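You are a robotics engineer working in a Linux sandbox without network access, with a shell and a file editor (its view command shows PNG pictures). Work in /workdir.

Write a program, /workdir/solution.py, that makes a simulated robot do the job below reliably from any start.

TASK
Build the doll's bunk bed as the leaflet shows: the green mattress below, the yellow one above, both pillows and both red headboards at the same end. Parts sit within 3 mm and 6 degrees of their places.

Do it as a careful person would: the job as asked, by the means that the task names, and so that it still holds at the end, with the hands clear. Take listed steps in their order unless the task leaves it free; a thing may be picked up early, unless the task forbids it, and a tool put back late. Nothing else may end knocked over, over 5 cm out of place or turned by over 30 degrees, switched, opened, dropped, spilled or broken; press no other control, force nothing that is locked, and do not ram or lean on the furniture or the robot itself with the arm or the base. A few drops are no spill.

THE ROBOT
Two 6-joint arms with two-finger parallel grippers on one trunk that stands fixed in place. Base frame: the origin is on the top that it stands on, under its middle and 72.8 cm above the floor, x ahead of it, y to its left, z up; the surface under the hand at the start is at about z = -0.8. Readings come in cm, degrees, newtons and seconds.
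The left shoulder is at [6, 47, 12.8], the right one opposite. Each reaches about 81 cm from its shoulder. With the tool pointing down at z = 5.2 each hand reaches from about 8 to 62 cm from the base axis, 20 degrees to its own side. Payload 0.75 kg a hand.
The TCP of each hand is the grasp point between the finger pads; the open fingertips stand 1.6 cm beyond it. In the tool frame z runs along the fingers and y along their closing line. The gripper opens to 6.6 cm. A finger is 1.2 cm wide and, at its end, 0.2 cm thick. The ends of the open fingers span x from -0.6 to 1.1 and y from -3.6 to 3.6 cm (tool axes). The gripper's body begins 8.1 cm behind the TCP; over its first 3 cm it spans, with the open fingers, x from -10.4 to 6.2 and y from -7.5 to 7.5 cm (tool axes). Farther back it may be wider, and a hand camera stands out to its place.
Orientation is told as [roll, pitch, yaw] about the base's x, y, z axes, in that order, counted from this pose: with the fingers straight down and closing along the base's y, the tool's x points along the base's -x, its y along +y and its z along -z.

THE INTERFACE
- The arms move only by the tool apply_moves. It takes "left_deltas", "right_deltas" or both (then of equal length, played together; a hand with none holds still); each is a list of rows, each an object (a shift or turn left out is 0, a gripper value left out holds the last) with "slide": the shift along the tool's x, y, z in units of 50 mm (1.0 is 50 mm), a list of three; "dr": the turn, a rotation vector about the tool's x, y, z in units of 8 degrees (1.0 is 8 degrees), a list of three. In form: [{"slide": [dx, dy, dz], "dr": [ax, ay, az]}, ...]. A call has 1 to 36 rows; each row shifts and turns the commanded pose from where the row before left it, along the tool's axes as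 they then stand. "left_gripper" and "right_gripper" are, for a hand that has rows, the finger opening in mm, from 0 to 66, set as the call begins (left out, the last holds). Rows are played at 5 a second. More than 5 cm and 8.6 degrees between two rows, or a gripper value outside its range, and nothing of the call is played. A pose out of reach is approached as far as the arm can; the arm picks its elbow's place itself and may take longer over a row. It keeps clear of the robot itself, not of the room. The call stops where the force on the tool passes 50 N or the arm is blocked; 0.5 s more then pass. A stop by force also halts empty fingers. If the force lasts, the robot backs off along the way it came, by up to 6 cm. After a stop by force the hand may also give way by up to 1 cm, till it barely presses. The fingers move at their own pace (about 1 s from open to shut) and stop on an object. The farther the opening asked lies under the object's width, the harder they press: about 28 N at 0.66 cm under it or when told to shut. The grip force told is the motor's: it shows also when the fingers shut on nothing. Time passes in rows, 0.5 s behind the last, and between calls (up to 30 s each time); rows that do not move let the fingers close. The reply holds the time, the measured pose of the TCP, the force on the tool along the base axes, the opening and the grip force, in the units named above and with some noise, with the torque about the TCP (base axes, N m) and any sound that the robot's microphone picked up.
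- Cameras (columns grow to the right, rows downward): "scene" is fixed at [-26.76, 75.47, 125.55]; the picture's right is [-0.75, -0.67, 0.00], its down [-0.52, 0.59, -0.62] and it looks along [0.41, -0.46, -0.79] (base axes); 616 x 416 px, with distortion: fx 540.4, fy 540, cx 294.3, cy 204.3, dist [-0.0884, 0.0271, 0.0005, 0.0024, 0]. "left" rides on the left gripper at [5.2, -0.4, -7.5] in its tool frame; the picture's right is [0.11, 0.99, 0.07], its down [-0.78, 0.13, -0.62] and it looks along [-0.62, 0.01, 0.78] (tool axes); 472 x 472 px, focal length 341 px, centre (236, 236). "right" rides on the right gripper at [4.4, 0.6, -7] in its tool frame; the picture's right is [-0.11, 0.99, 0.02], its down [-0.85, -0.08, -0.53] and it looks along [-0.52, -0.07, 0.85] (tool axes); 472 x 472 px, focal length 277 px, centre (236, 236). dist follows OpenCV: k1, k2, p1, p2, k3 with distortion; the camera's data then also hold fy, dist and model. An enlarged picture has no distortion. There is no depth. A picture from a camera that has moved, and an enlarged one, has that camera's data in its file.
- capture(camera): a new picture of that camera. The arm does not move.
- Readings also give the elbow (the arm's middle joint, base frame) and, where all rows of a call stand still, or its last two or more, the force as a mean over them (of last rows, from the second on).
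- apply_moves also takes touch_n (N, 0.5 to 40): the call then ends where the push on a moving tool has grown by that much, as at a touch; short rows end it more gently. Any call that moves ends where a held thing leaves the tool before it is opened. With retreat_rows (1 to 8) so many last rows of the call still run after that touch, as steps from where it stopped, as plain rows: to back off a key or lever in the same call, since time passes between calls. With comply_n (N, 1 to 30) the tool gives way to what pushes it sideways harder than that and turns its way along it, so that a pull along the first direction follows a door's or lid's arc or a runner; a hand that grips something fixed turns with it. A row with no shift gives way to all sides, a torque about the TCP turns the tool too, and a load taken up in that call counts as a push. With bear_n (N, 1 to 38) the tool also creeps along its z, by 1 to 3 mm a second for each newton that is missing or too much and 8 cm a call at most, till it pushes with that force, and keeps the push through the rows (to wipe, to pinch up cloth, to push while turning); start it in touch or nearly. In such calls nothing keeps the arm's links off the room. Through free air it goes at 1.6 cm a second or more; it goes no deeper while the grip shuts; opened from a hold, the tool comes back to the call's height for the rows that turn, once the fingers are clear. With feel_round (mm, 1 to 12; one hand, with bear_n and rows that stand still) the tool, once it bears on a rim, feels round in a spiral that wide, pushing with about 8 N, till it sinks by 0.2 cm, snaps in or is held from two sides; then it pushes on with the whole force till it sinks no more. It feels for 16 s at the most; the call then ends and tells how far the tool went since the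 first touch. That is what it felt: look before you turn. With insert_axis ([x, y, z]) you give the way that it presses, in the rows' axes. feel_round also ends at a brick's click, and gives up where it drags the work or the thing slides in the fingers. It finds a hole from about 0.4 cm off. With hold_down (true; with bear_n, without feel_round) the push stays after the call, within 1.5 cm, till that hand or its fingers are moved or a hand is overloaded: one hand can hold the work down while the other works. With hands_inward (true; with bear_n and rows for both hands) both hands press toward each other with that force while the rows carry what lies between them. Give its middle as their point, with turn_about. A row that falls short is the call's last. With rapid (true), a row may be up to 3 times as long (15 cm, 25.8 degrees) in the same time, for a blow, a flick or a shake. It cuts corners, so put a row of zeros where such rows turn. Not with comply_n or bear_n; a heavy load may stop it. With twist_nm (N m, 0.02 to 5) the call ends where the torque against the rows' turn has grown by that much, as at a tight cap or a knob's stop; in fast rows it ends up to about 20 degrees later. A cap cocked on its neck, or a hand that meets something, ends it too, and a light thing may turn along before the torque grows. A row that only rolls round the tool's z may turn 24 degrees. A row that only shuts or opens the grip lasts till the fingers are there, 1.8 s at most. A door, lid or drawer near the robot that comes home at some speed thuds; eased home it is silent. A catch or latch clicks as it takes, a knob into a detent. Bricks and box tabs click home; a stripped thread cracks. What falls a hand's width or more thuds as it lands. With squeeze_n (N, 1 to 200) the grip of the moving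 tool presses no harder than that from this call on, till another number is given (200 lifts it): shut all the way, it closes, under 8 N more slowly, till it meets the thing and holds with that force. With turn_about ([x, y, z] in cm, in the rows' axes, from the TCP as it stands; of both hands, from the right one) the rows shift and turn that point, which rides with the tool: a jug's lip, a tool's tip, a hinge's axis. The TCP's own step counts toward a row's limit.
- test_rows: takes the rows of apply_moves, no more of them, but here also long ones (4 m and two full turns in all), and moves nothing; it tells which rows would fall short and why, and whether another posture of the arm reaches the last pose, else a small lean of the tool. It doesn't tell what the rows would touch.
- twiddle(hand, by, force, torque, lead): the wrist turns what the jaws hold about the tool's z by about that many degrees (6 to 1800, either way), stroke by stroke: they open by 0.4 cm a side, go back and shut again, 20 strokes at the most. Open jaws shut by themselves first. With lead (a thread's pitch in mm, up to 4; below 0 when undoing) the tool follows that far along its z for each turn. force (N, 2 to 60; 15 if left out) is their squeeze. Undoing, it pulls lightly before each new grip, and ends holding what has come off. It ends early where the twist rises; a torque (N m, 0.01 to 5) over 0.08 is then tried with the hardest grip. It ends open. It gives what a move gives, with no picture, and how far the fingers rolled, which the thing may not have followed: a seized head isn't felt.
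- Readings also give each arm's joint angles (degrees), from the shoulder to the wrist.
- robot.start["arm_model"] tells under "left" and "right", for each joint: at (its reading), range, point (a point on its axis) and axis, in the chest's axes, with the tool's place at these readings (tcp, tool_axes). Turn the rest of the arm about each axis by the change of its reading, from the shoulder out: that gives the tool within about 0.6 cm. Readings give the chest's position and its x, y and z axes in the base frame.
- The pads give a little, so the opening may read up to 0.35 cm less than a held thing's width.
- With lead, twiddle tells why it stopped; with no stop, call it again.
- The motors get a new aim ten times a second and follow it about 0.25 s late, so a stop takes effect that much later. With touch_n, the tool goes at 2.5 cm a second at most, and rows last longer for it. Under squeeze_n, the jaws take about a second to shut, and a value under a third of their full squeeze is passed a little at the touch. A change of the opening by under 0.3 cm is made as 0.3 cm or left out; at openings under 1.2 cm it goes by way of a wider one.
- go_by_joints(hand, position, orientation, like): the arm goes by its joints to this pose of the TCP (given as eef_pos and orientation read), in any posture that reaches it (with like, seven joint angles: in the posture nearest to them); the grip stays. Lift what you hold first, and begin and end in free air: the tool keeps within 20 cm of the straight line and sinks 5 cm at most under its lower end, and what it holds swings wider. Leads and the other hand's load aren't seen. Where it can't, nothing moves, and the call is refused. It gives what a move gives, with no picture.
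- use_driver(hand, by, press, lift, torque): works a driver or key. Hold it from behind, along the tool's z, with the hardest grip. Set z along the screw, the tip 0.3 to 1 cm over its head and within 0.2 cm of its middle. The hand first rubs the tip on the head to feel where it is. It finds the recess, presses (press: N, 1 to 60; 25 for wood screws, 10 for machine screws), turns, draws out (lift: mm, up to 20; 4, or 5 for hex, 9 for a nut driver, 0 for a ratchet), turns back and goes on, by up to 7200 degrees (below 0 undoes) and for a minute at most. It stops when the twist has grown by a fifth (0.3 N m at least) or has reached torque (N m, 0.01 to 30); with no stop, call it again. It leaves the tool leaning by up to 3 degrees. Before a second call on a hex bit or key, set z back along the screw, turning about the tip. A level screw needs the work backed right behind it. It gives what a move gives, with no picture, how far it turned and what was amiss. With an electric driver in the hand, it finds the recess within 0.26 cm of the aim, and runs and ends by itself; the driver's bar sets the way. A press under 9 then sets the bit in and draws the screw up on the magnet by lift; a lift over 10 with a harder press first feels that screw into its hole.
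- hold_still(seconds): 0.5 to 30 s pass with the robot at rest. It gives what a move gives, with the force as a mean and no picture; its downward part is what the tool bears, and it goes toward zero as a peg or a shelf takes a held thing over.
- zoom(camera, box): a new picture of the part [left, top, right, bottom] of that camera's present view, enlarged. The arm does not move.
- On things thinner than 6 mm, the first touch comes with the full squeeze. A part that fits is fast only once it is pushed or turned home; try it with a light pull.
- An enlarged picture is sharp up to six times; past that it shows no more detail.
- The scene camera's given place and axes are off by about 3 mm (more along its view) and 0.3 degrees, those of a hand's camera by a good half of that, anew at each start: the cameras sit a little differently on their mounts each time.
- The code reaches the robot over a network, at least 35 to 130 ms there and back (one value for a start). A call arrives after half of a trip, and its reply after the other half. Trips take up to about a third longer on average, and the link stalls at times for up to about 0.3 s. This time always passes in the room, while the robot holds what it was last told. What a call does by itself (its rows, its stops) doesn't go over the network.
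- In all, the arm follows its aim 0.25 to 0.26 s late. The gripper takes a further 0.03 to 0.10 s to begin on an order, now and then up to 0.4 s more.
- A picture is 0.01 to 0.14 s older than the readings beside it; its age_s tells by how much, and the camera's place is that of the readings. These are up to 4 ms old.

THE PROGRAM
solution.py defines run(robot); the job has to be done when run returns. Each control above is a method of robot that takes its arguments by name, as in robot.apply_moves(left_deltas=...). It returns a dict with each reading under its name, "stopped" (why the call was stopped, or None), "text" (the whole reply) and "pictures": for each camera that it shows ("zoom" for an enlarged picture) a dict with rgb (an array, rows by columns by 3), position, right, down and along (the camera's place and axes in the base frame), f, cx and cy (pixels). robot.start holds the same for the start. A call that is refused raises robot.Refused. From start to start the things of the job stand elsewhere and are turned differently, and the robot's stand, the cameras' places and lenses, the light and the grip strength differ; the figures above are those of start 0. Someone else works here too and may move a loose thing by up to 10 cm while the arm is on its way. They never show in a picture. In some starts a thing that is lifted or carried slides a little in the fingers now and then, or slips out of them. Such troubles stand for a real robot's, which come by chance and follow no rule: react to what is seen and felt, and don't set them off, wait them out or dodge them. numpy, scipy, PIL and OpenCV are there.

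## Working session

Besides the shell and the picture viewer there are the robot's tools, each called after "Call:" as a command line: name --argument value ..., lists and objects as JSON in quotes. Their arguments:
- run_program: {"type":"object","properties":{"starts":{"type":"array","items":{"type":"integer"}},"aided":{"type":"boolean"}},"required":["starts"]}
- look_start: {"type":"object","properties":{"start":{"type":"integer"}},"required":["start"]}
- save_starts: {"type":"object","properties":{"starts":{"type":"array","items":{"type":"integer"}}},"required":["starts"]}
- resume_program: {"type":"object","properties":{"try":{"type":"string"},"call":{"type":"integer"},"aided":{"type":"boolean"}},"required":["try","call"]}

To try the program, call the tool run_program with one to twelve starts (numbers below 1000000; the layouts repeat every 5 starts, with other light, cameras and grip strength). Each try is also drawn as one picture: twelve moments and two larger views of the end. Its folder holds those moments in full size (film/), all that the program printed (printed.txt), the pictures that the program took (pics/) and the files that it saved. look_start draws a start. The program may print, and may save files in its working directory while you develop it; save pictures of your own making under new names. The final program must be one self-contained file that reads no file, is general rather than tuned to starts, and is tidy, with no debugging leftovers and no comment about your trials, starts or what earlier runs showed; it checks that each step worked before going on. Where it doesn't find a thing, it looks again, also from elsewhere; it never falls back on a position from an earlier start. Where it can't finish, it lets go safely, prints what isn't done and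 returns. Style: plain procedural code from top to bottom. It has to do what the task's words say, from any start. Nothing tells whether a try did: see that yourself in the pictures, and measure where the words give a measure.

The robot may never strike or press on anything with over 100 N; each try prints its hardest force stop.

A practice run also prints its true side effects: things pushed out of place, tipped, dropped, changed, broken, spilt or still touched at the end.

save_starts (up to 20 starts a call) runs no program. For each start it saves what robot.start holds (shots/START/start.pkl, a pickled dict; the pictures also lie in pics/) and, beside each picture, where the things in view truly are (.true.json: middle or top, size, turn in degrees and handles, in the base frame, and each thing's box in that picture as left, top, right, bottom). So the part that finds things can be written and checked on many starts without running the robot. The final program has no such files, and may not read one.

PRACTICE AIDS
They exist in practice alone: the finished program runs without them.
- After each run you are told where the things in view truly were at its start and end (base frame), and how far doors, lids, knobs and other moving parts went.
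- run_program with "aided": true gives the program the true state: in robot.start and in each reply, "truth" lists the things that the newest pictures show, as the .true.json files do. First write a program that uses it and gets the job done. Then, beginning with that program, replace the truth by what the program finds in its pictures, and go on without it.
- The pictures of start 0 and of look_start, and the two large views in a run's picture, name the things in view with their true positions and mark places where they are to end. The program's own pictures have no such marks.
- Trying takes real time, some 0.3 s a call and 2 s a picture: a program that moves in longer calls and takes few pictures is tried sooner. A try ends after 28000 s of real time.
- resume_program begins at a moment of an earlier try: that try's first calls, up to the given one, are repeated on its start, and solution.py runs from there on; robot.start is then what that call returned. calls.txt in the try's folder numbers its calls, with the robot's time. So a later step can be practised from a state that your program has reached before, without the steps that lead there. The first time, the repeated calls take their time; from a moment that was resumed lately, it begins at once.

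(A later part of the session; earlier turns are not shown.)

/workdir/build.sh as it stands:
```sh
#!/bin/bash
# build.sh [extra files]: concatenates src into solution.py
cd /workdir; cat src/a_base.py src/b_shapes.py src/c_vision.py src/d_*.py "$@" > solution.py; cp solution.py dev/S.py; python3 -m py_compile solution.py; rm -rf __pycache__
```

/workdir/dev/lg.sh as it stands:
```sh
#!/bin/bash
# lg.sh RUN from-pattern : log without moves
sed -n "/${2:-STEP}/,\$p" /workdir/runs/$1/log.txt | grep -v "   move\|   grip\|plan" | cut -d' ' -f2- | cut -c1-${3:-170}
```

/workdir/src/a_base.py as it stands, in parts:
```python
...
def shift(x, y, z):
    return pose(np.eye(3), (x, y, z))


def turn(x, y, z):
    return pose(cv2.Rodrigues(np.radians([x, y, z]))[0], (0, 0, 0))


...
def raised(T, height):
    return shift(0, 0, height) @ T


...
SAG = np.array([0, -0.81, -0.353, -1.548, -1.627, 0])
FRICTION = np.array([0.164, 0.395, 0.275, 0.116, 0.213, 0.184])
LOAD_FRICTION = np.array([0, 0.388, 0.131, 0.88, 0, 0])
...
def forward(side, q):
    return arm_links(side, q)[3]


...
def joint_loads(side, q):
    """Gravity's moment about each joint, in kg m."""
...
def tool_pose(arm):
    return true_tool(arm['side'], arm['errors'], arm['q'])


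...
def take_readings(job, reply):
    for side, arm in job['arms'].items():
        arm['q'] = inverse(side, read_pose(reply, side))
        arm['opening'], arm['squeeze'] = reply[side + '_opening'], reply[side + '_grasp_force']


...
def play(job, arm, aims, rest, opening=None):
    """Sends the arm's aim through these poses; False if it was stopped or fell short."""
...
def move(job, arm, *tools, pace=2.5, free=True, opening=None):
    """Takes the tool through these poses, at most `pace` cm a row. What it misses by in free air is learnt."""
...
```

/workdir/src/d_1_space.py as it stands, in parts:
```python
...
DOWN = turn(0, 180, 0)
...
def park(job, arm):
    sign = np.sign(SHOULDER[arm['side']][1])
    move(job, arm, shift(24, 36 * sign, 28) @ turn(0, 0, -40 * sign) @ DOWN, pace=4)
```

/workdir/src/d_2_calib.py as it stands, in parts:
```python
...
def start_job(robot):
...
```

```bash
cd /workdir && dev/lg.sh 019_start1 STEP 150
```

```text
STEP ('upper frame', 'lower frame', (0, 0, 9.2)) call 174
  look True #1:0.77 [0.05 0.13 -0.22 0.46 0.01 -0.07]
PICK upper frame True 1.29
  bed True #2:0.82 [0.03 -0.05 0 0 0 -0.02]
  meas True 1.29 #3:0.71 #4:0.88 #5:0.88 n1:0.77 d [0 0.2 0.2 0 -0.2 -0.1] off [0.04 -0.28 2.5 0.21 0.07 0.39] reg [0 0.09 -0.05]
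  meas True 1.29 #6:0.67 #7:0.89 #8:0.89 n1:0.74 d [0 0 0 0 0 0] off [-0.18 -0.02 2.28 -0.28 0.19 -0.12] reg [0 0.05 -0.05]
  meas True 1.29 #9:0.92 #10:0.75 #11:0.75 n1:0.71 d [-0.1 0 -0.1 0.1 0.5 -0.2] off [-0.06 0.03 0.09 -0.04 -0.3 0.15] reg [0 0.05 -0.11]
SEAT upper frame True #13:0.80,0.69,0.69 #14:0.80 [-0.05 0 0.07 0.29 -0.15 0.01]
STEP ('slat', 'upper frame', (5, 0, -1.2)) call 201
  look True #15:0.94 [0.09 -0.15 0.34 -0.19 -0.11 -0.01]
PICK slat True 1.63
  bed True #16:0.80 [-0.12 -0.01 0.01 0 0 0.05]
  bed True #19:0.69 [0.08 0.02 0.03 -0.01 -0.01 0.01]
  meas True 1.63 #17:0.72 #18:0.69 #19:0.69 n1:0.84 d [-0.1 0 0 -1.2 0.7 -0.1] off [-0.22 -0.29 3.39 0.79 -1.48 0.44] reg [0.07 0.04 0]
  bed True #22:0.74 [0.05 0.02 0.03 -0.01 -0.02 0.04]
  meas True 1.63 #20:0.66 #21:0.74 #22:0.74 n1:0.83 d [0 0 0 -0.3 0.3 0.1] off [0.05 0.14 2.33 0.41 -0.42 -0.03] reg [0.02 0.01 -0.02]
  bed True #25:0.78 [0.17 0.05 0.01 -0.01 0 0]
  meas True 1.63 #23:0.67 #24:0.78 #25:0.78 n1:0.86 d [-0.1 0 0 0.2 5.2 -0.1] off [0.08 0.07 1.32 4.83 -1.24 -0.12] reg [0.05 0.02 -0.06]
  bed True #28:0.79 [-0.14 -0.03 0.01 -0.01 0 0.01]
  meas True 1.63 #26:0.76 #27:0.79 #28:0.79 n1:0.79 d [0 0 0 -0.1 0.5 0.2] off [0.3 0.06 2.6 0.5 -0.1 -0.55] reg [0.01 0 0.02]
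  bed True #31:0.77 [0.05 0.01 0.02 -0.01 -0.01 0]
  meas True 1.63 #29:0.71 #30:0.77 #31:0.77 n1:0.75 d [0 0 0 0.1 -0.1 0.2] off [-0.02 0.08 2.14 -0.03 0.57 -0.18] reg [-0.04 0.02 -0.05]
  bed True #34:0.68 [0.16 -0.06 0 0.01 0.01 -0.14]
  meas True 1.63 #32:0.70 #33:0.68 #34:0.68 n47:0.78 d [-0.3 0 0.1 -0.3 14.3 -0.7] off [0.01 0.11 0.86 14.02 -1.42 0.7] reg [0 0.04 0.05]
  bed True #37:0.82 [-0.14 0.02 0.01 0 -0.01 0.08]
  meas True 1.63 #35:0.84 #36:0.82 #37:0.82 n1:0.66 d [0 0 0 1.2 -0.3 -0.1] off [0.13 -0.01 2.8 -0.46 0.97 -0.28] reg [0.05 -0.02 -0.1]
  meas True 1.63 #38:0.88 #39:0.84 #40:0.84 n1:0.75 d [0 0 0 0 0.1 0] off [0.03 0.11 2.11 -0.06 0.15 -0.47] reg [0.01 -0.02 -0.12]
  bed True #43:0.59 [0.18 -0.11 -0.01 0 0 -0.01]
  meas False 1.63 #41:0.86 #42:0.59 #43:0.59 n47:0.38 d [0 0 0 0 0 0] off [0.09 0.01 0.95 -0.9 -1.3 0.36] reg [0.02 -0.05 -0.12]
  bed True #46:0.72 [-0.17 0.1 0 0.01 -0.01 -0.08]
SEAT slat True #45:0.72,0.53,0.93 #46:0.72 [-0.07 -0.08 -0.06 0 -0.1 -0.11]
STEP ('slat', 'upper frame', (0, 0, -1.2)) call 251
  look True #47:0.90 [0.03 0.19 0.37 0.24 0.81 -0.08]
PICK slat True 1.63
  meas True 1.63 #49:0.76 #50:0.77 #51:0.77 n1:0.78 d [0 0 -0.1 0.2 -0.8 -0.3] off [-0.05 0.01 3.39 0.84 -0.51 0.21] reg [-0.04 -0.01 -0.02]
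  meas True 1.63 #52:0.72 #53:0.79 #54:0.79 n1:0.79 d [0 0 0 -0.2 0 -0.1] off [0.04 0.04 2.45 -0.33 0.15 0.13] reg [-0.05 -0.03 -0.03]
  bed True #57:0.79 [0.04 0.04 0 0 -0.01 0.07]
  meas True 1.63 #55:0.63 #56:0.79 #57:0.79 n1:0.83 d [0 0 0 0.9 0.9 -0.3] off [0.06 0.06 0.03 -0.72 -1 0.39] reg [-0.06 -0.02 -0.1]
SEAT slat True #59:0.76,0.83,0.76 #60:0.76 [0.06 0.1 0 -0.29 -0.74 0.06]
STEP ('slat', 'upper frame', (-5, 0, -1.2)) call 278
  look True #61:0.90 [0.08 -0.12 0.26 2.02 0.88 -0.39]
PICK slat True 1.63
  meas True 1.63 #63:0.82 #64:0.75 #65:0.75 n1:0.82 d [0 0 -0.1 -0.1 0.6 -0.1] off [0.05 -0.02 3.31 0.59 -0.29 0.28] reg [-0.07 -0.04 -0.09]
  meas True 1.63 #66:0.83 #67:0.74 #68:0.74 n1:0.72 d [0 0 0 -0.1 -0.2 0.3] off [0.13 -0.04 2.45 -0.11 -0.49 -0.34] reg [-0.07 -0.08 -0.1]
  bed True #71:0.61 [0.09 -0.23 -0.01 0.01 0 0.24]
  meas True 1.63 #69:0.77 #70:0.61 #71:0.61 n1:0.91 d [0 0 0 -1 -1.3 0.2] off [0.07 0.01 0.39 -2.29 -1.6 0.19] reg [-0.04 -0.06 -0.1]
  bed True #74:0.74 [-0.13 0.18 0 0.01 0.01 -0.16]
  meas True 1.63 #72:0.87 #73:0.74 #74:0.74 n1:0.73 d [0 0 0 0.3 0.4 -0.1] off [0.11 -0.14 2.62 0.39 0.5 0.43] reg [-0.02 -0.06 -0.1]
  meas True 1.63 #75:0.84 #76:0.76 #77:0.76 n1:0.77 d [0 0 0 -0.1 -0.5 0.1] off [0.05 0.03 2.24 -0.56 0.12 0.1] reg [-0.04 -0.06 -0.13]
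  bed True #80:0.63 [0.17 -0.32 -0.01 0 0 0.32]
  meas True 1.63 #78:0.75 #79:0.63 #80:0.63 n47:0.56 d [-0.2 0 0 -0.1 12 0.2] off [0.14 0.16 1.03 10.99 -1.4 -0.05] reg [-0.02 -0.05 -0.1]
  bed True #83:0.72 [-0.18 0.3 0 0.01 0.01 -0.27]
  meas False 1.63 #81:0.83 #82:0.72 #83:0.72 n47:0.45 d [0 0 0 0 0 0] off [0.25 -0.23 2.79 -0.01 -0.08 0.42] reg [-0.03 -0.06 -0.11]
  meas False 1.63 #84:0.84 #85:0.75 #86:0.75 n47:0.36 d [0 0 0 0 0 0] off [-0.1 0.03 2.06 -0.12 0.06 0] reg [-0.04 -0.1 -0.14]
  bed True #89:0.60 [0.13 -0.17 0 0.01 0 0.78]
  meas False 1.63 #87:0.76 #88:0.60 #89:0.60 n47:0.45 d [0 0 0 0 0 0] off [0.1 0.1 0.95 -0.71 -1.06 -0.25] reg [-0.06 -0.06 -0.12]
  bed True #92:0.74 [-0.11 0.17 0 0.01 0 -0.78]
SEAT slat False #91:0.74,0.35,0.16 #92:0.74 [0.21 -0.14 0.95 -0.72 -1.07 0.53]
  look True #93:0.85 [-0.15 0.35 -0.07 3.14 0.09 -0.53]
PICK slat True 1.63
  meas True 1.63 #95:0.77 #96:0.76 #97:0.76 n47:0.77 d [0.3 -0.1 -0.2 0.8 -9 -0.1] off [0.12 -0.28 3.27 9.14 -1.12 -0.06] reg [-0.02 -0.06 -0.06]
  meas True 1.63 #98:0.81 #99:0.77 #100:0.77 n1:0.67 d [0 0 0 -0.1 0.7 -0.1] off [-0.08 0.02 2.1 -0.69 0.41 0.02] reg [-0.04 -0.07 -0.05]
  bed True #103:0.57 [0.19 -0.05 -0.01 0.01 0 0.07]
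  meas True 1.63 #101:0.78 #102:0.57 #103:0.57 n47:0.73 d [0.3 0 -0.1 0.1 -11.6 0.2] off [0.14 0.06 0.98 11.14 -1.4 -0.24] reg [0 -0.07 -0.08]
  bed True #106:0.72 [-0.21 0.03 0 0.01 0.01 -0.01]
  meas True 1.63 #104:0.80 #105:0.72 #106:0.72 n1:0.77 d [0 0 0 0.3 0.3 -0.2] off [0.32 0.1 2.66 -0.25 -0.33 0.14] reg [-0.01 -0.06 -0.02]
  meas True 1.63 #107:0.81 #108:0.78 #109:0.78 n1:0.72 d [0 0 0 0.2 0.2 -0.1] off [0.08 0.18 2.33 -0.23 -0.1 0.34] reg [-0.03 -0.08 -0.03]
  bed True #112:0.62 [0.18 -0.15 -0.01 0 -0.01 0.13]
  meas True 1.63 #110:0.70 #111:0.62 #112:0.62 n47:0.73 d [0.3 0 -0.1 -0.4 -11.7 0.6] off [0.07 0.03 0.99 10.99 -1.09 -0.65] reg [0.02 -0.05 -0.02]
  bed True #115:0.75 [-0.19 0.13 0 0.01 0.01 -0.06]
  meas True 1.63 #113:0.72 #114:0.75 #115:0.75 n1:0.71 d [-0.1 0 0 0.5 5.8 -0.8] off [0.14 -0.11 2.63 -5.7 -0.41 1.2] reg [0 -0.04 -0.01]
  meas True 1.63 #116:0.72 #117:0.77 #118:0.77 n1:0.70 d [0 0 0 0.5 0.4 0.1] off [-0.13 0.03 2.23 -0.28 -0.44 0.12] reg [-0.01 -0.07 -0.02]
  bed True #121:0.64 [0.13 -0.2 -0.01 0 0 0.3]
  meas True 1.63 #119:0.84 #120:0.64 #121:0.64 n1:0.84 d [0 0 0 0.1 -0.4 -0.1] off [0.12 0.01 0.48 -0.2 -0.66 -0.02] reg [0 -0.04 -0.05]
  bed True #124:0.68 [-0.17 0.09 0.01 0 0.01 0.32]
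  meas True 1.63 #122:0.78 #123:0.68 #124:0.68 n1:0.72 d [0 0 0 -0.2 0.1 0.3] off [0.2 -0.07 2.56 0.09 0.02 -0.48] reg [0 -0.07 -0.08]
  meas True 1.63 #125:0.74 #126:0.62 #127:0.62 n1:0.69 d [0 0 0 -0.2 -0.1 0] off [0.15 -0.09 2.27 0.16 0.1 0.05] reg [0.01 -0.04 -0.02]
  bed True #130:0.63 [0.16 -0.16 -0.01 0 0 0.46]
  meas True 1.63 #128:0.80 #129:0.63 #130:0.63 n1:0.85 d [0 0 0 -0.1 -0.4 0.5] off [-0.03 -0.01 0.48 -0.23 -0.61 -0.93] reg [0.03 -0.03 -0.05]
  bed True #133:0.63 [-0.16 0.09 0.01 0 0.01 0]
  meas True 1.63 #131:0.81 #132:0.63 #133:0.63 n1:0.72 d [0 0 0 0.3 0.6 -0.5] off [0.16 0.02 2.61 -0.43 -0.14 0.23] reg [0 -0.06 -0.1]
  meas True 1.63 #134:0.80 #135:0.60 #136:0.60 n1:0.67 d [0 0 0 0 0 0] off [0.03 0.11 2.31 -0.1 -0.1 -0.08] reg [0 -0.07 -0.07]
  bed True #139:0.64 [0.07 -0.11 -0.01 0 0 -0.01]
  meas True 1.63 #137:0.76 #138:0.64 #139:0.64 n1:0.81 d [0 0 0 -0.1 -0.3 -0.1] off [0.08 -0.03 0.48 -0.17 -0.44 0.26] reg [0.02 -0.02 -0.04]
  bed True #142:0.75 [-0.05 0.28 0 0 0 -1.01]
  meas True 1.63 #140:0.71 #141:0.75 #142:0.75 n1:0.65 d [0 0 0 0.1 0.4 0] off [0.08 -0.37 2.58 -0.29 0.06 1.25] reg [-0.02 -0.06 -0.03]
  meas True 1.63 #143:0.74 #144:0.79 #145:0.79 n1:0.73 d [0 0 0 -0.2 -0.3 -0.1] off [0.06 -0.14 2.32 0.46 0.09 -0.08] reg [-0.05 -0.06 -0.03]
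  meas True 1.63 #146:0.71 #147:0.74 #148:0.74 n1:0.78 d [0 0 0 0.1 -0.4 0.8] off [0 -0.05 0.06 0.16 -0.28 -0.73] reg [-0.02 -0.07 -0.06]
SEAT slat True #150:0.76,0.80,0.80 #151:0.76 [0.03 -0.03 0.02 -0.15 -0.99 -0.26]
STEP ('yellow mattress', 'upper frame', (0, 0, -0.8)) call 416
  look True #152:0.95 [0.21 -0.07 0.13 0.2 -1.53 -0.5]
!! stopped in row 5 (right hand): the held thing left the tool; the commanded pose is now the measured one ['t: 646.0', "right joints allow a turn abo
PICK yellow mattress True 5.33
  meas True 5.33 #154:0.44 #155:0.78 #156:0.78 n47:0.58 d [0.1 0 0.4 -1.1 -0.4 0.1] off [-0.02 -0.11 2.62 1.11 -0.75 0.12] reg [-0.01 -0.1 0.03]
  meas True 5.33 #157:0.72 #158:0.81 #159:0.81 n47:0.70 d [-0.1 0 0 -0.3 0 -0.2] off [0.08 0.1 1.93 0.18 0.16 0.12] reg [-0.09 -0.05 -0.17]
  meas True 5.37 #160:0.67 #161:0.81 #162:0.81 n47:0.81 d [0 0 0 1.5 0 -0.2] off [0.03 0.03 0.52 -1.45 0.02 0.28] reg [-0.09 -0.07 -0.2]
  bed True #165:0.78 [0.07 0.05 0.01 0.01 -0.02 0.06]
SEAT yellow mattress True #164:0.78,0.45,0.79 #165:0.78 [0.02 -0.03 -0.04 -0.11 -0.06 -0.1]
STEP ('guard rail', 'upper frame', (2.6, 3.7, 0)) call 442
  look True #166:0.85 [0.1 -0.01 -0.04 1.11 -0.05 0.55]
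PICK guard rail True 0.85
  meas True 0.85 #168:0.45 #169:0.79 #170:0.79 n1:0.79 d [0 0 0 0.4 -0.6 0.6] off [-0.08 0.03 3.43 -0.59 -1.08 -0.43] reg [-0.04 -0.02 -0.13]
  meas True 0.85 #171:0.37 #172:0.76 #173:0.76 n1:0.76 d [0.1 0 0 -0.2 0.2 0.2] off [0.08 0.05 1.53 0.29 0.08 -0.25] reg [0 -0.02 -0.11]
  bed True #176:0.72 [0.11 -0.03 0 0.01 0 -0.05]
  meas True 0.85 #174:0.39 #175:0.72 #176:0.72 n1:0.73 d [-0.1 0 0 0 2.6 0.1] off [0.15 0.09 1.05 -0.26 0.74 0.07] reg [-0.04 -0.02 -0.11]
  bed True #179:0.73 [-0.15 0.02 -0.01 0 -0.01 0]
  meas True 0.85 #177:0.48 #178:0.73 #179:0.73 n1:0.83 d [0 0 0 -0.1 0.1 0.1] off [0.21 0.11 1.87 0.21 0.75 0.12] reg [0 0 -0.12]
  meas True 0.85 #180:0.37 #181:0.75 #182:0.75 n1:0.67 d [0 0 0 0.3 -0.2 -0.1] off [0.08 -0.07 1.78 -0.32 -0.31 0.11] reg [0.03 -0.01 -0.12]
  bed True #185:0.69 [0.09 -0.04 0 0.01 0 -0.01]
  meas True 0.85 #183:0.40 #184:0.69 #185:0.69 n1:0.76 d [0 0 0 -0.1 2.5 0] off [0.18 0.09 1.08 0.02 0.69 0.09] reg [-0.04 -0.02 -0.09]
  bed True #188:0.75 [-0.14 0.02 0 0 -0.01 -0.01]
  meas True 0.85 #186:0.61 #187:0.75 #188:0.75 n1:0.71 d [-0.1 0 -0.1 0 0.4 0] off [0.25 0.06 2.51 -0.01 0.13 0.19] reg [-0.06 0.01 -0.13]
  meas True 0.85 #189:0.49 #190:0.76 #191:0.76 n1:0.67 d [0.1 0 0 -0.1 -0.4 0] off [-0.02 -0.02 1.85 0.02 -0.47 0.06] reg [0.04 0.01 -0.13]
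  bed True #194:0.75 [0.1 -0.01 0 0.01 0 -0.09]
  meas True 0.85 #192:0.39 #193:0.75 #194:0.75 n1:0.84 d [0 0 0 0.3 2.5 -0.1] off [0.08 0.11 1.06 -0.26 0.84 -0.07] reg [-0.07 0 -0.1]
  bed True #197:0.72 [-0.11 0 0 0 -0.01 0.07]
  meas True 0.85 #195:0.56 #196:0.72 #197:0.72 n1:0.75 d [0 0 -0.1 -0.1 0.2 0] off [0.16 0.04 2.27 0.21 0.41 0.03] reg [-0.02 0 -0.12]
  meas True 0.85 #198:0.55 #199:0.75 #200:0.75 n1:0.71 d [-0.1 0 0 -0.2 -0.3 -0.1] off [0.09 0 1.89 0.31 -0.3 0.07] reg [-0.09 -0.02 -0.13]
  bed True #203:0.75 [0.08 0.05 0 0 -0.01 0.13]
  meas True 0.85 #201:0.26 #202:0.75 #203:0.75 n47:0.55 d [0.1 0 0 0.3 0.2 0.1] off [-0.2 -0.02 0.01 -0.19 -0.18 -0.17] reg [0 -0.02 -0.04]
SEAT guard rail True #205:0.77,0.75,0.76 #206:0.77 [-0.09 0.02 -0.08 0.23 0.4 -0.04]
STEP ('ladder', 'upper frame', (-4.5, 4.78, 0)) call 503
  look True #207:0.79 [-0.02 -0.08 -0.04 -0.13 0.19 -0.07]
PICK ladder True 3.48
  meas True 3.48 #209:0.71 #210:0.70 #211:0.70 n1:0.78 d [0 -0.1 -0.1 0.5 0.1 0.1] off [0.19 -0.05 2.8 -0.28 -0.64 -0.27] reg [-0.11 -0.1 -0.02]
  meas True 3.48 #212:0.67 #213:0.79 #214:0.79 n1:0.78 d [0 0 0 0.3 0 0] off [0.01 0 1.96 0.03 -0.18 -0.02] reg [-0.1 -0.13 -0.02]
  bed True #217:0.72 [0.17 -0.02 0.01 0 0.01 -0.02]
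  meas True 3.48 #215:0.68 #216:0.72 #217:0.72 n1:0.72 d [0 0.1 0 -0.4 1.8 0.2] off [0.13 0.2 1.08 -1.52 -1.01 -0.21] reg [-0.03 -0.11 -0.02]
  bed True #220:0.75 [-0.19 -0.01 0 0 0 0.02]
  meas True 3.48 #218:0.76 #219:0.75 #220:0.75 n1:0.79 d [0 -0.1 0 -0.7 0.2 0.1] off [0.25 0.04 2.34 -0.13 0.66 0.19] reg [-0.09 -0.1 -0.02]
  meas True 3.48 #221:0.70 #222:0.80 #223:0.80 n1:0.81 d [0 0 0 0 0 0] off [-0.02 0.04 1.8 0.23 0.17 0.17] reg [-0.11 -0.13 -0.02]
  bed True #226:0.82 [0.06 0.03 0 0 0 -0.24]
  meas True 3.48 #224:0.81 #225:0.82 #226:0.82 n1:0.80 d [0 0 0 -0.1 0.1 0] off [-0.06 0 -0.07 0.04 -0.29 0.42] reg [-0.05 -0.13 -0.03]
  bed True #229:0.83 [-0.04 -0.03 0 0 -0.01 0.14]
SEAT ladder True #228:0.83,0.82,0.82 #229:0.83 [-0.09 -0.03 -0.06 -0.54 -0.05 0.25]
```

```bash
cd /workdir
cat > dev/exp_fine.py <<'E'

import pickle
def run(robot):
    job = start_job(robot); log = []
    class R:
        start = robot.start
        def apply_moves(self, **k):
            r = robot.apply_moves(**k); log.append((tag, k, {a: b for a, b in r.items() if a not in ('pictures', 'truth')})); return r
    job['robot'] = R(); tag = 'park'
    log.append(('start', {}, {a: b for a, b in robot.start.items() if a not in ('pictures', 'truth')}))
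    for arm in job['arms'].values(): park(job, arm)
    arm = job['arms']['right']; H = shift(22, -1, 14) @ turn(0, 0, 0) @ DOWN @ turn(0, -5, 0)
    def rest():
        r = robot.hold_still(seconds=0.5); log.append(('rest', {}, {a: b for a, b in r.items() if a not in ('pictures', 'truth')})); take_readings(job, r)
    move(job, arm, raised(H, 8), H)
    for i in range(48):
        tag = 'hover'; move(job, arm, raised(H, 0.8), H, pace=0.6); rest()
        T = tool_pose(arm)
        if i % 3 == 0:
            tag = 'plain'; move(job, arm, raised(T, -0.7), pace=0.35, free=False)
        else:
            tag = 'shoulder' if i % 3 == 1 else 'shoulder1'; q = arm['q'].copy(); aims = []
            for d in ((0.2, 0.4, 0.6, 0.8) if i % 3 == 1 else (0.8,)):
                g = q + (0, d, 0, 0, 0, 0); loads = joint_loads('right', g)
                aims.append(forward('right', g + SAG * loads + np.eye(6)[1] * (FRICTION + LOAD_FRICTION * np.abs(loads))))
            play(job, arm, aims, 2)
        rest()
    H = raised(H, 6)
    for i in range(10):
        tag = 'hover'; move(job, arm, raised(H, 0.8), H, pace=1.5); move(job, arm, raised(H, 0.8), H, pace=0.6); rest()
        tag = 'bear'; T = tool_pose(arm)
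        r = job['robot'].apply_moves(right_deltas=[{'slide': [0, 0, 0]}] * 2, bear_n=3, insert_axis=(-arm['aim'][2, :3]).tolist())
        take_readings(job, r); arm['aim'] = raised(arm['aim'], tool_pose(arm)[2, 3] - T[2, 3]); rest()
    pickle.dump(log, open('log.pkl', 'wb'))
E
./build.sh dev/exp_fine.py
```

```text
(no output)
```

Call:
run_program --starts '[3]' --aided true

```text
start 3: the program ran to its end; ended at 406 s after 245 calls; force stops 0; side effects: none; picture: runs/020_start3/film.png
truly, at the start (base frame, cm): bed post middle [40.6, 27.5, 5.7], turned 180.0 degrees; bed post middle [40.3, 23.8, 5.7], turned 103.0 degrees; bed post middle [40.1, 20.0, 5.7], turned -134.0 degrees; bed post middle [39.9, 16.2, 5.7], turned -3.0 degrees; upper bunk frame middle [33.2, 21.2, 3.0], turned 93.0 degrees; bed slat middle [18.7, -14.7, 1.8], turned 87.0 degrees; bed slat middle [18.4, -19.4, 1.8], turned -93.0 degrees; bed slat middle [16.8, -24.6, 1.8], turned -82.0 degrees; green mattress middle [20.4, 23.0, 2.0], turned -93.0 degrees; yellow mattress middle [21.0, -32.3, 2.0], turned -3.0 degrees; guard rail middle [31.7, -18.8, 3.0], turned 87.0 degrees; bunk ladder middle [31.9, -30.6, 7.8], turned -93.0 degrees; lower bunk frame middle [22.9, 0.7, 3.6], turned -93.0 degrees; blue work board middle [30.0, 0.3, 1.4], turned -93.0 degrees; leaflet middle [58.9, 37.1, 13.2], turned -93.0 degrees; toy crane jib middle [72.2, -4.5, 14.4], turned to 0.0 degrees (shut 0.0, open 90.0)
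truly, at the end (base frame, cm): bed post middle [40.6, 27.5, 5.7], turned 180.0 degrees; bed post middle [40.3, 23.8, 5.7], turned 103.0 degrees; bed post middle [40.1, 20.0, 5.7], turned -134.0 degrees; bed post middle [39.9, 16.2, 5.7], turned -3.0 degrees; upper bunk frame middle [33.2, 21.2, 3.0], turned 93.0 degrees; bed slat middle [18.7, -14.7, 1.8], turned 87.0 degrees; bed slat middle [18.4, -19.4, 1.8], turned -93.0 degrees; bed slat middle [16.8, -24.6, 1.8], turned -82.0 degrees; green mattress middle [20.4, 23.0, 2.0], turned -93.0 degrees; yellow mattress middle [21.0, -32.3, 2.0], turned -3.0 degrees; guard rail middle [31.7, -18.8, 3.0], turned 87.0 degrees; lower bunk frame middle [22.9, 0.7, 3.6], turned -93.0 degrees; blue work board middle [30.0, 0.3, 1.4], turned -93.0 degrees; leaflet middle [58.9, 37.1, 13.2], turned -93.0 degrees
truly, parts that move: toy crane jib turns from 0 (shut) to 90 (open) degrees: 0 at the start, 0 to 0 on the way, 0 at the end
```

```bash
cd /workdir && ls && cat build.sh && wc -l src/* dev/*.py && cat dev/exp_fine.py
```

```text
build.sh
dev
pics
runs
shots
solution.py
src
start0
#!/bin/bash
# build.sh [extra files]: concatenates src into solution.py
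cd /workdir; cat src/a_base.py src/b_shapes.py src/c_vision.py src/d_*.py "$@" > solution.py; cp solution.py dev/S.py; python3 -m py_compile solution.py; rm -rf __pycache__
   200 src/a_base.py
   114 src/b_shapes.py
   246 src/c_vision.py
   149 src/d_1_space.py
   110 src/d_2_calib.py
    82 src/d_3_find.py
   233 src/d_4_work.py
  1168 dev/S.py
    25 dev/ba.py
    31 dev/cal1.py
    34 dev/cal2.py
    22 dev/col1.py
     9 dev/crop.py
   106 dev/debug.py
    42 dev/dv.py
    20 dev/exp1.py
    34 dev/exp_fine.py
    11 dev/fr1.py
    12 dev/fr2.py
     9 dev/fr3.py
    13 dev/fr4.py
    20 dev/fr5.py
    33 dev/geo1.py
    16 dev/geo2.py
    68 dev/geo3.py
    12 dev/geo4.py
    20 dev/geo5.py
    20 dev/kin.py
    38 dev/lib0.py
    12 dev/mont.py
    18 dev/mounts.py
    13 dev/plot.py
     2 dev/sub.py
    14 dev/t1.py
    15 dev/t2.py
    18 dev/t3.py
    11 dev/t4.py
    35 dev/tune.py
   130 dev/v0.py
  3165 total

import pickle
def run(robot):
    job = start_job(robot); log = []
    class R:
        start = robot.start
        def apply_moves(self, **k):
            r = robot.apply_moves(**k); log.append((tag, k, {a: b for a, b in r.items() if a not in ('pictures', 'truth')})); return r
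    job['robot'] = R(); tag = 'park'
    log.append(('start', {}, {a: b for a, b in robot.start.items() if a not in ('pictures', 'truth')}))
    for arm in job['arms'].values(): park(job, arm)
    arm = job['arms']['right']; H = shift(22, -1, 14) @ turn(0, 0, 0) @ DOWN @ turn(0, -5, 0)
    def rest():
        r = robot.hold_still(seconds=0.5); log.append(('rest', {}, {a: b for a, b in r.items() if a not in ('pictures', 'truth')})); take_readings(job, r)
    move(job, arm, raised(H, 8), H)
    for i in range(48):
        tag = 'hover'; move(job, arm, raised(H, 0.8), H, pace=0.6); rest()
        T = tool_pose(arm)
        if i % 3 == 0:
            tag = 'plain'; move(job, arm, raised(T, -0.7), pace=0.35, free=False)
        else:
            tag = 'shoulder' if i % 3 == 1 else 'shoulder1'; q = arm['q'].copy(); aims = []
            for d in ((0.2, 0.4, 0.6, 0.8) if i % 3 == 1 else (0.8,)):
                g = q + (0, d, 0, 0, 0, 0); loads = joint_loads('right', g)
                aims.append(forward('right', g + SAG * loads + np.eye(6)[1] * (FRICTION + LOAD_FRICTION * np.abs(loads))))
            play(job, arm, aims, 2)
        rest()
    H = raised(H, 6)
    for i in range(10):
        tag = 'hover'; move(job, arm, raised(H, 0.8), H, pace=1.5); move(job, arm, raised(H, 0.8), H, pace=0.6); rest()
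        tag = 'bear'; T = tool_pose(arm)
        r = job['robot'].apply_moves(right_deltas=[{'slide': [0, 0, 0]}] * 2, bear_n=3, insert_axis=(-arm['aim'][2, :3]).tolist())
        take_readings(job, r); arm['aim'] = raised(arm['aim'], tool_pose(arm)[2, 3] - T[2, 3]); rest()
    pickle.dump(log, open('log.pkl', 'wb'))
```

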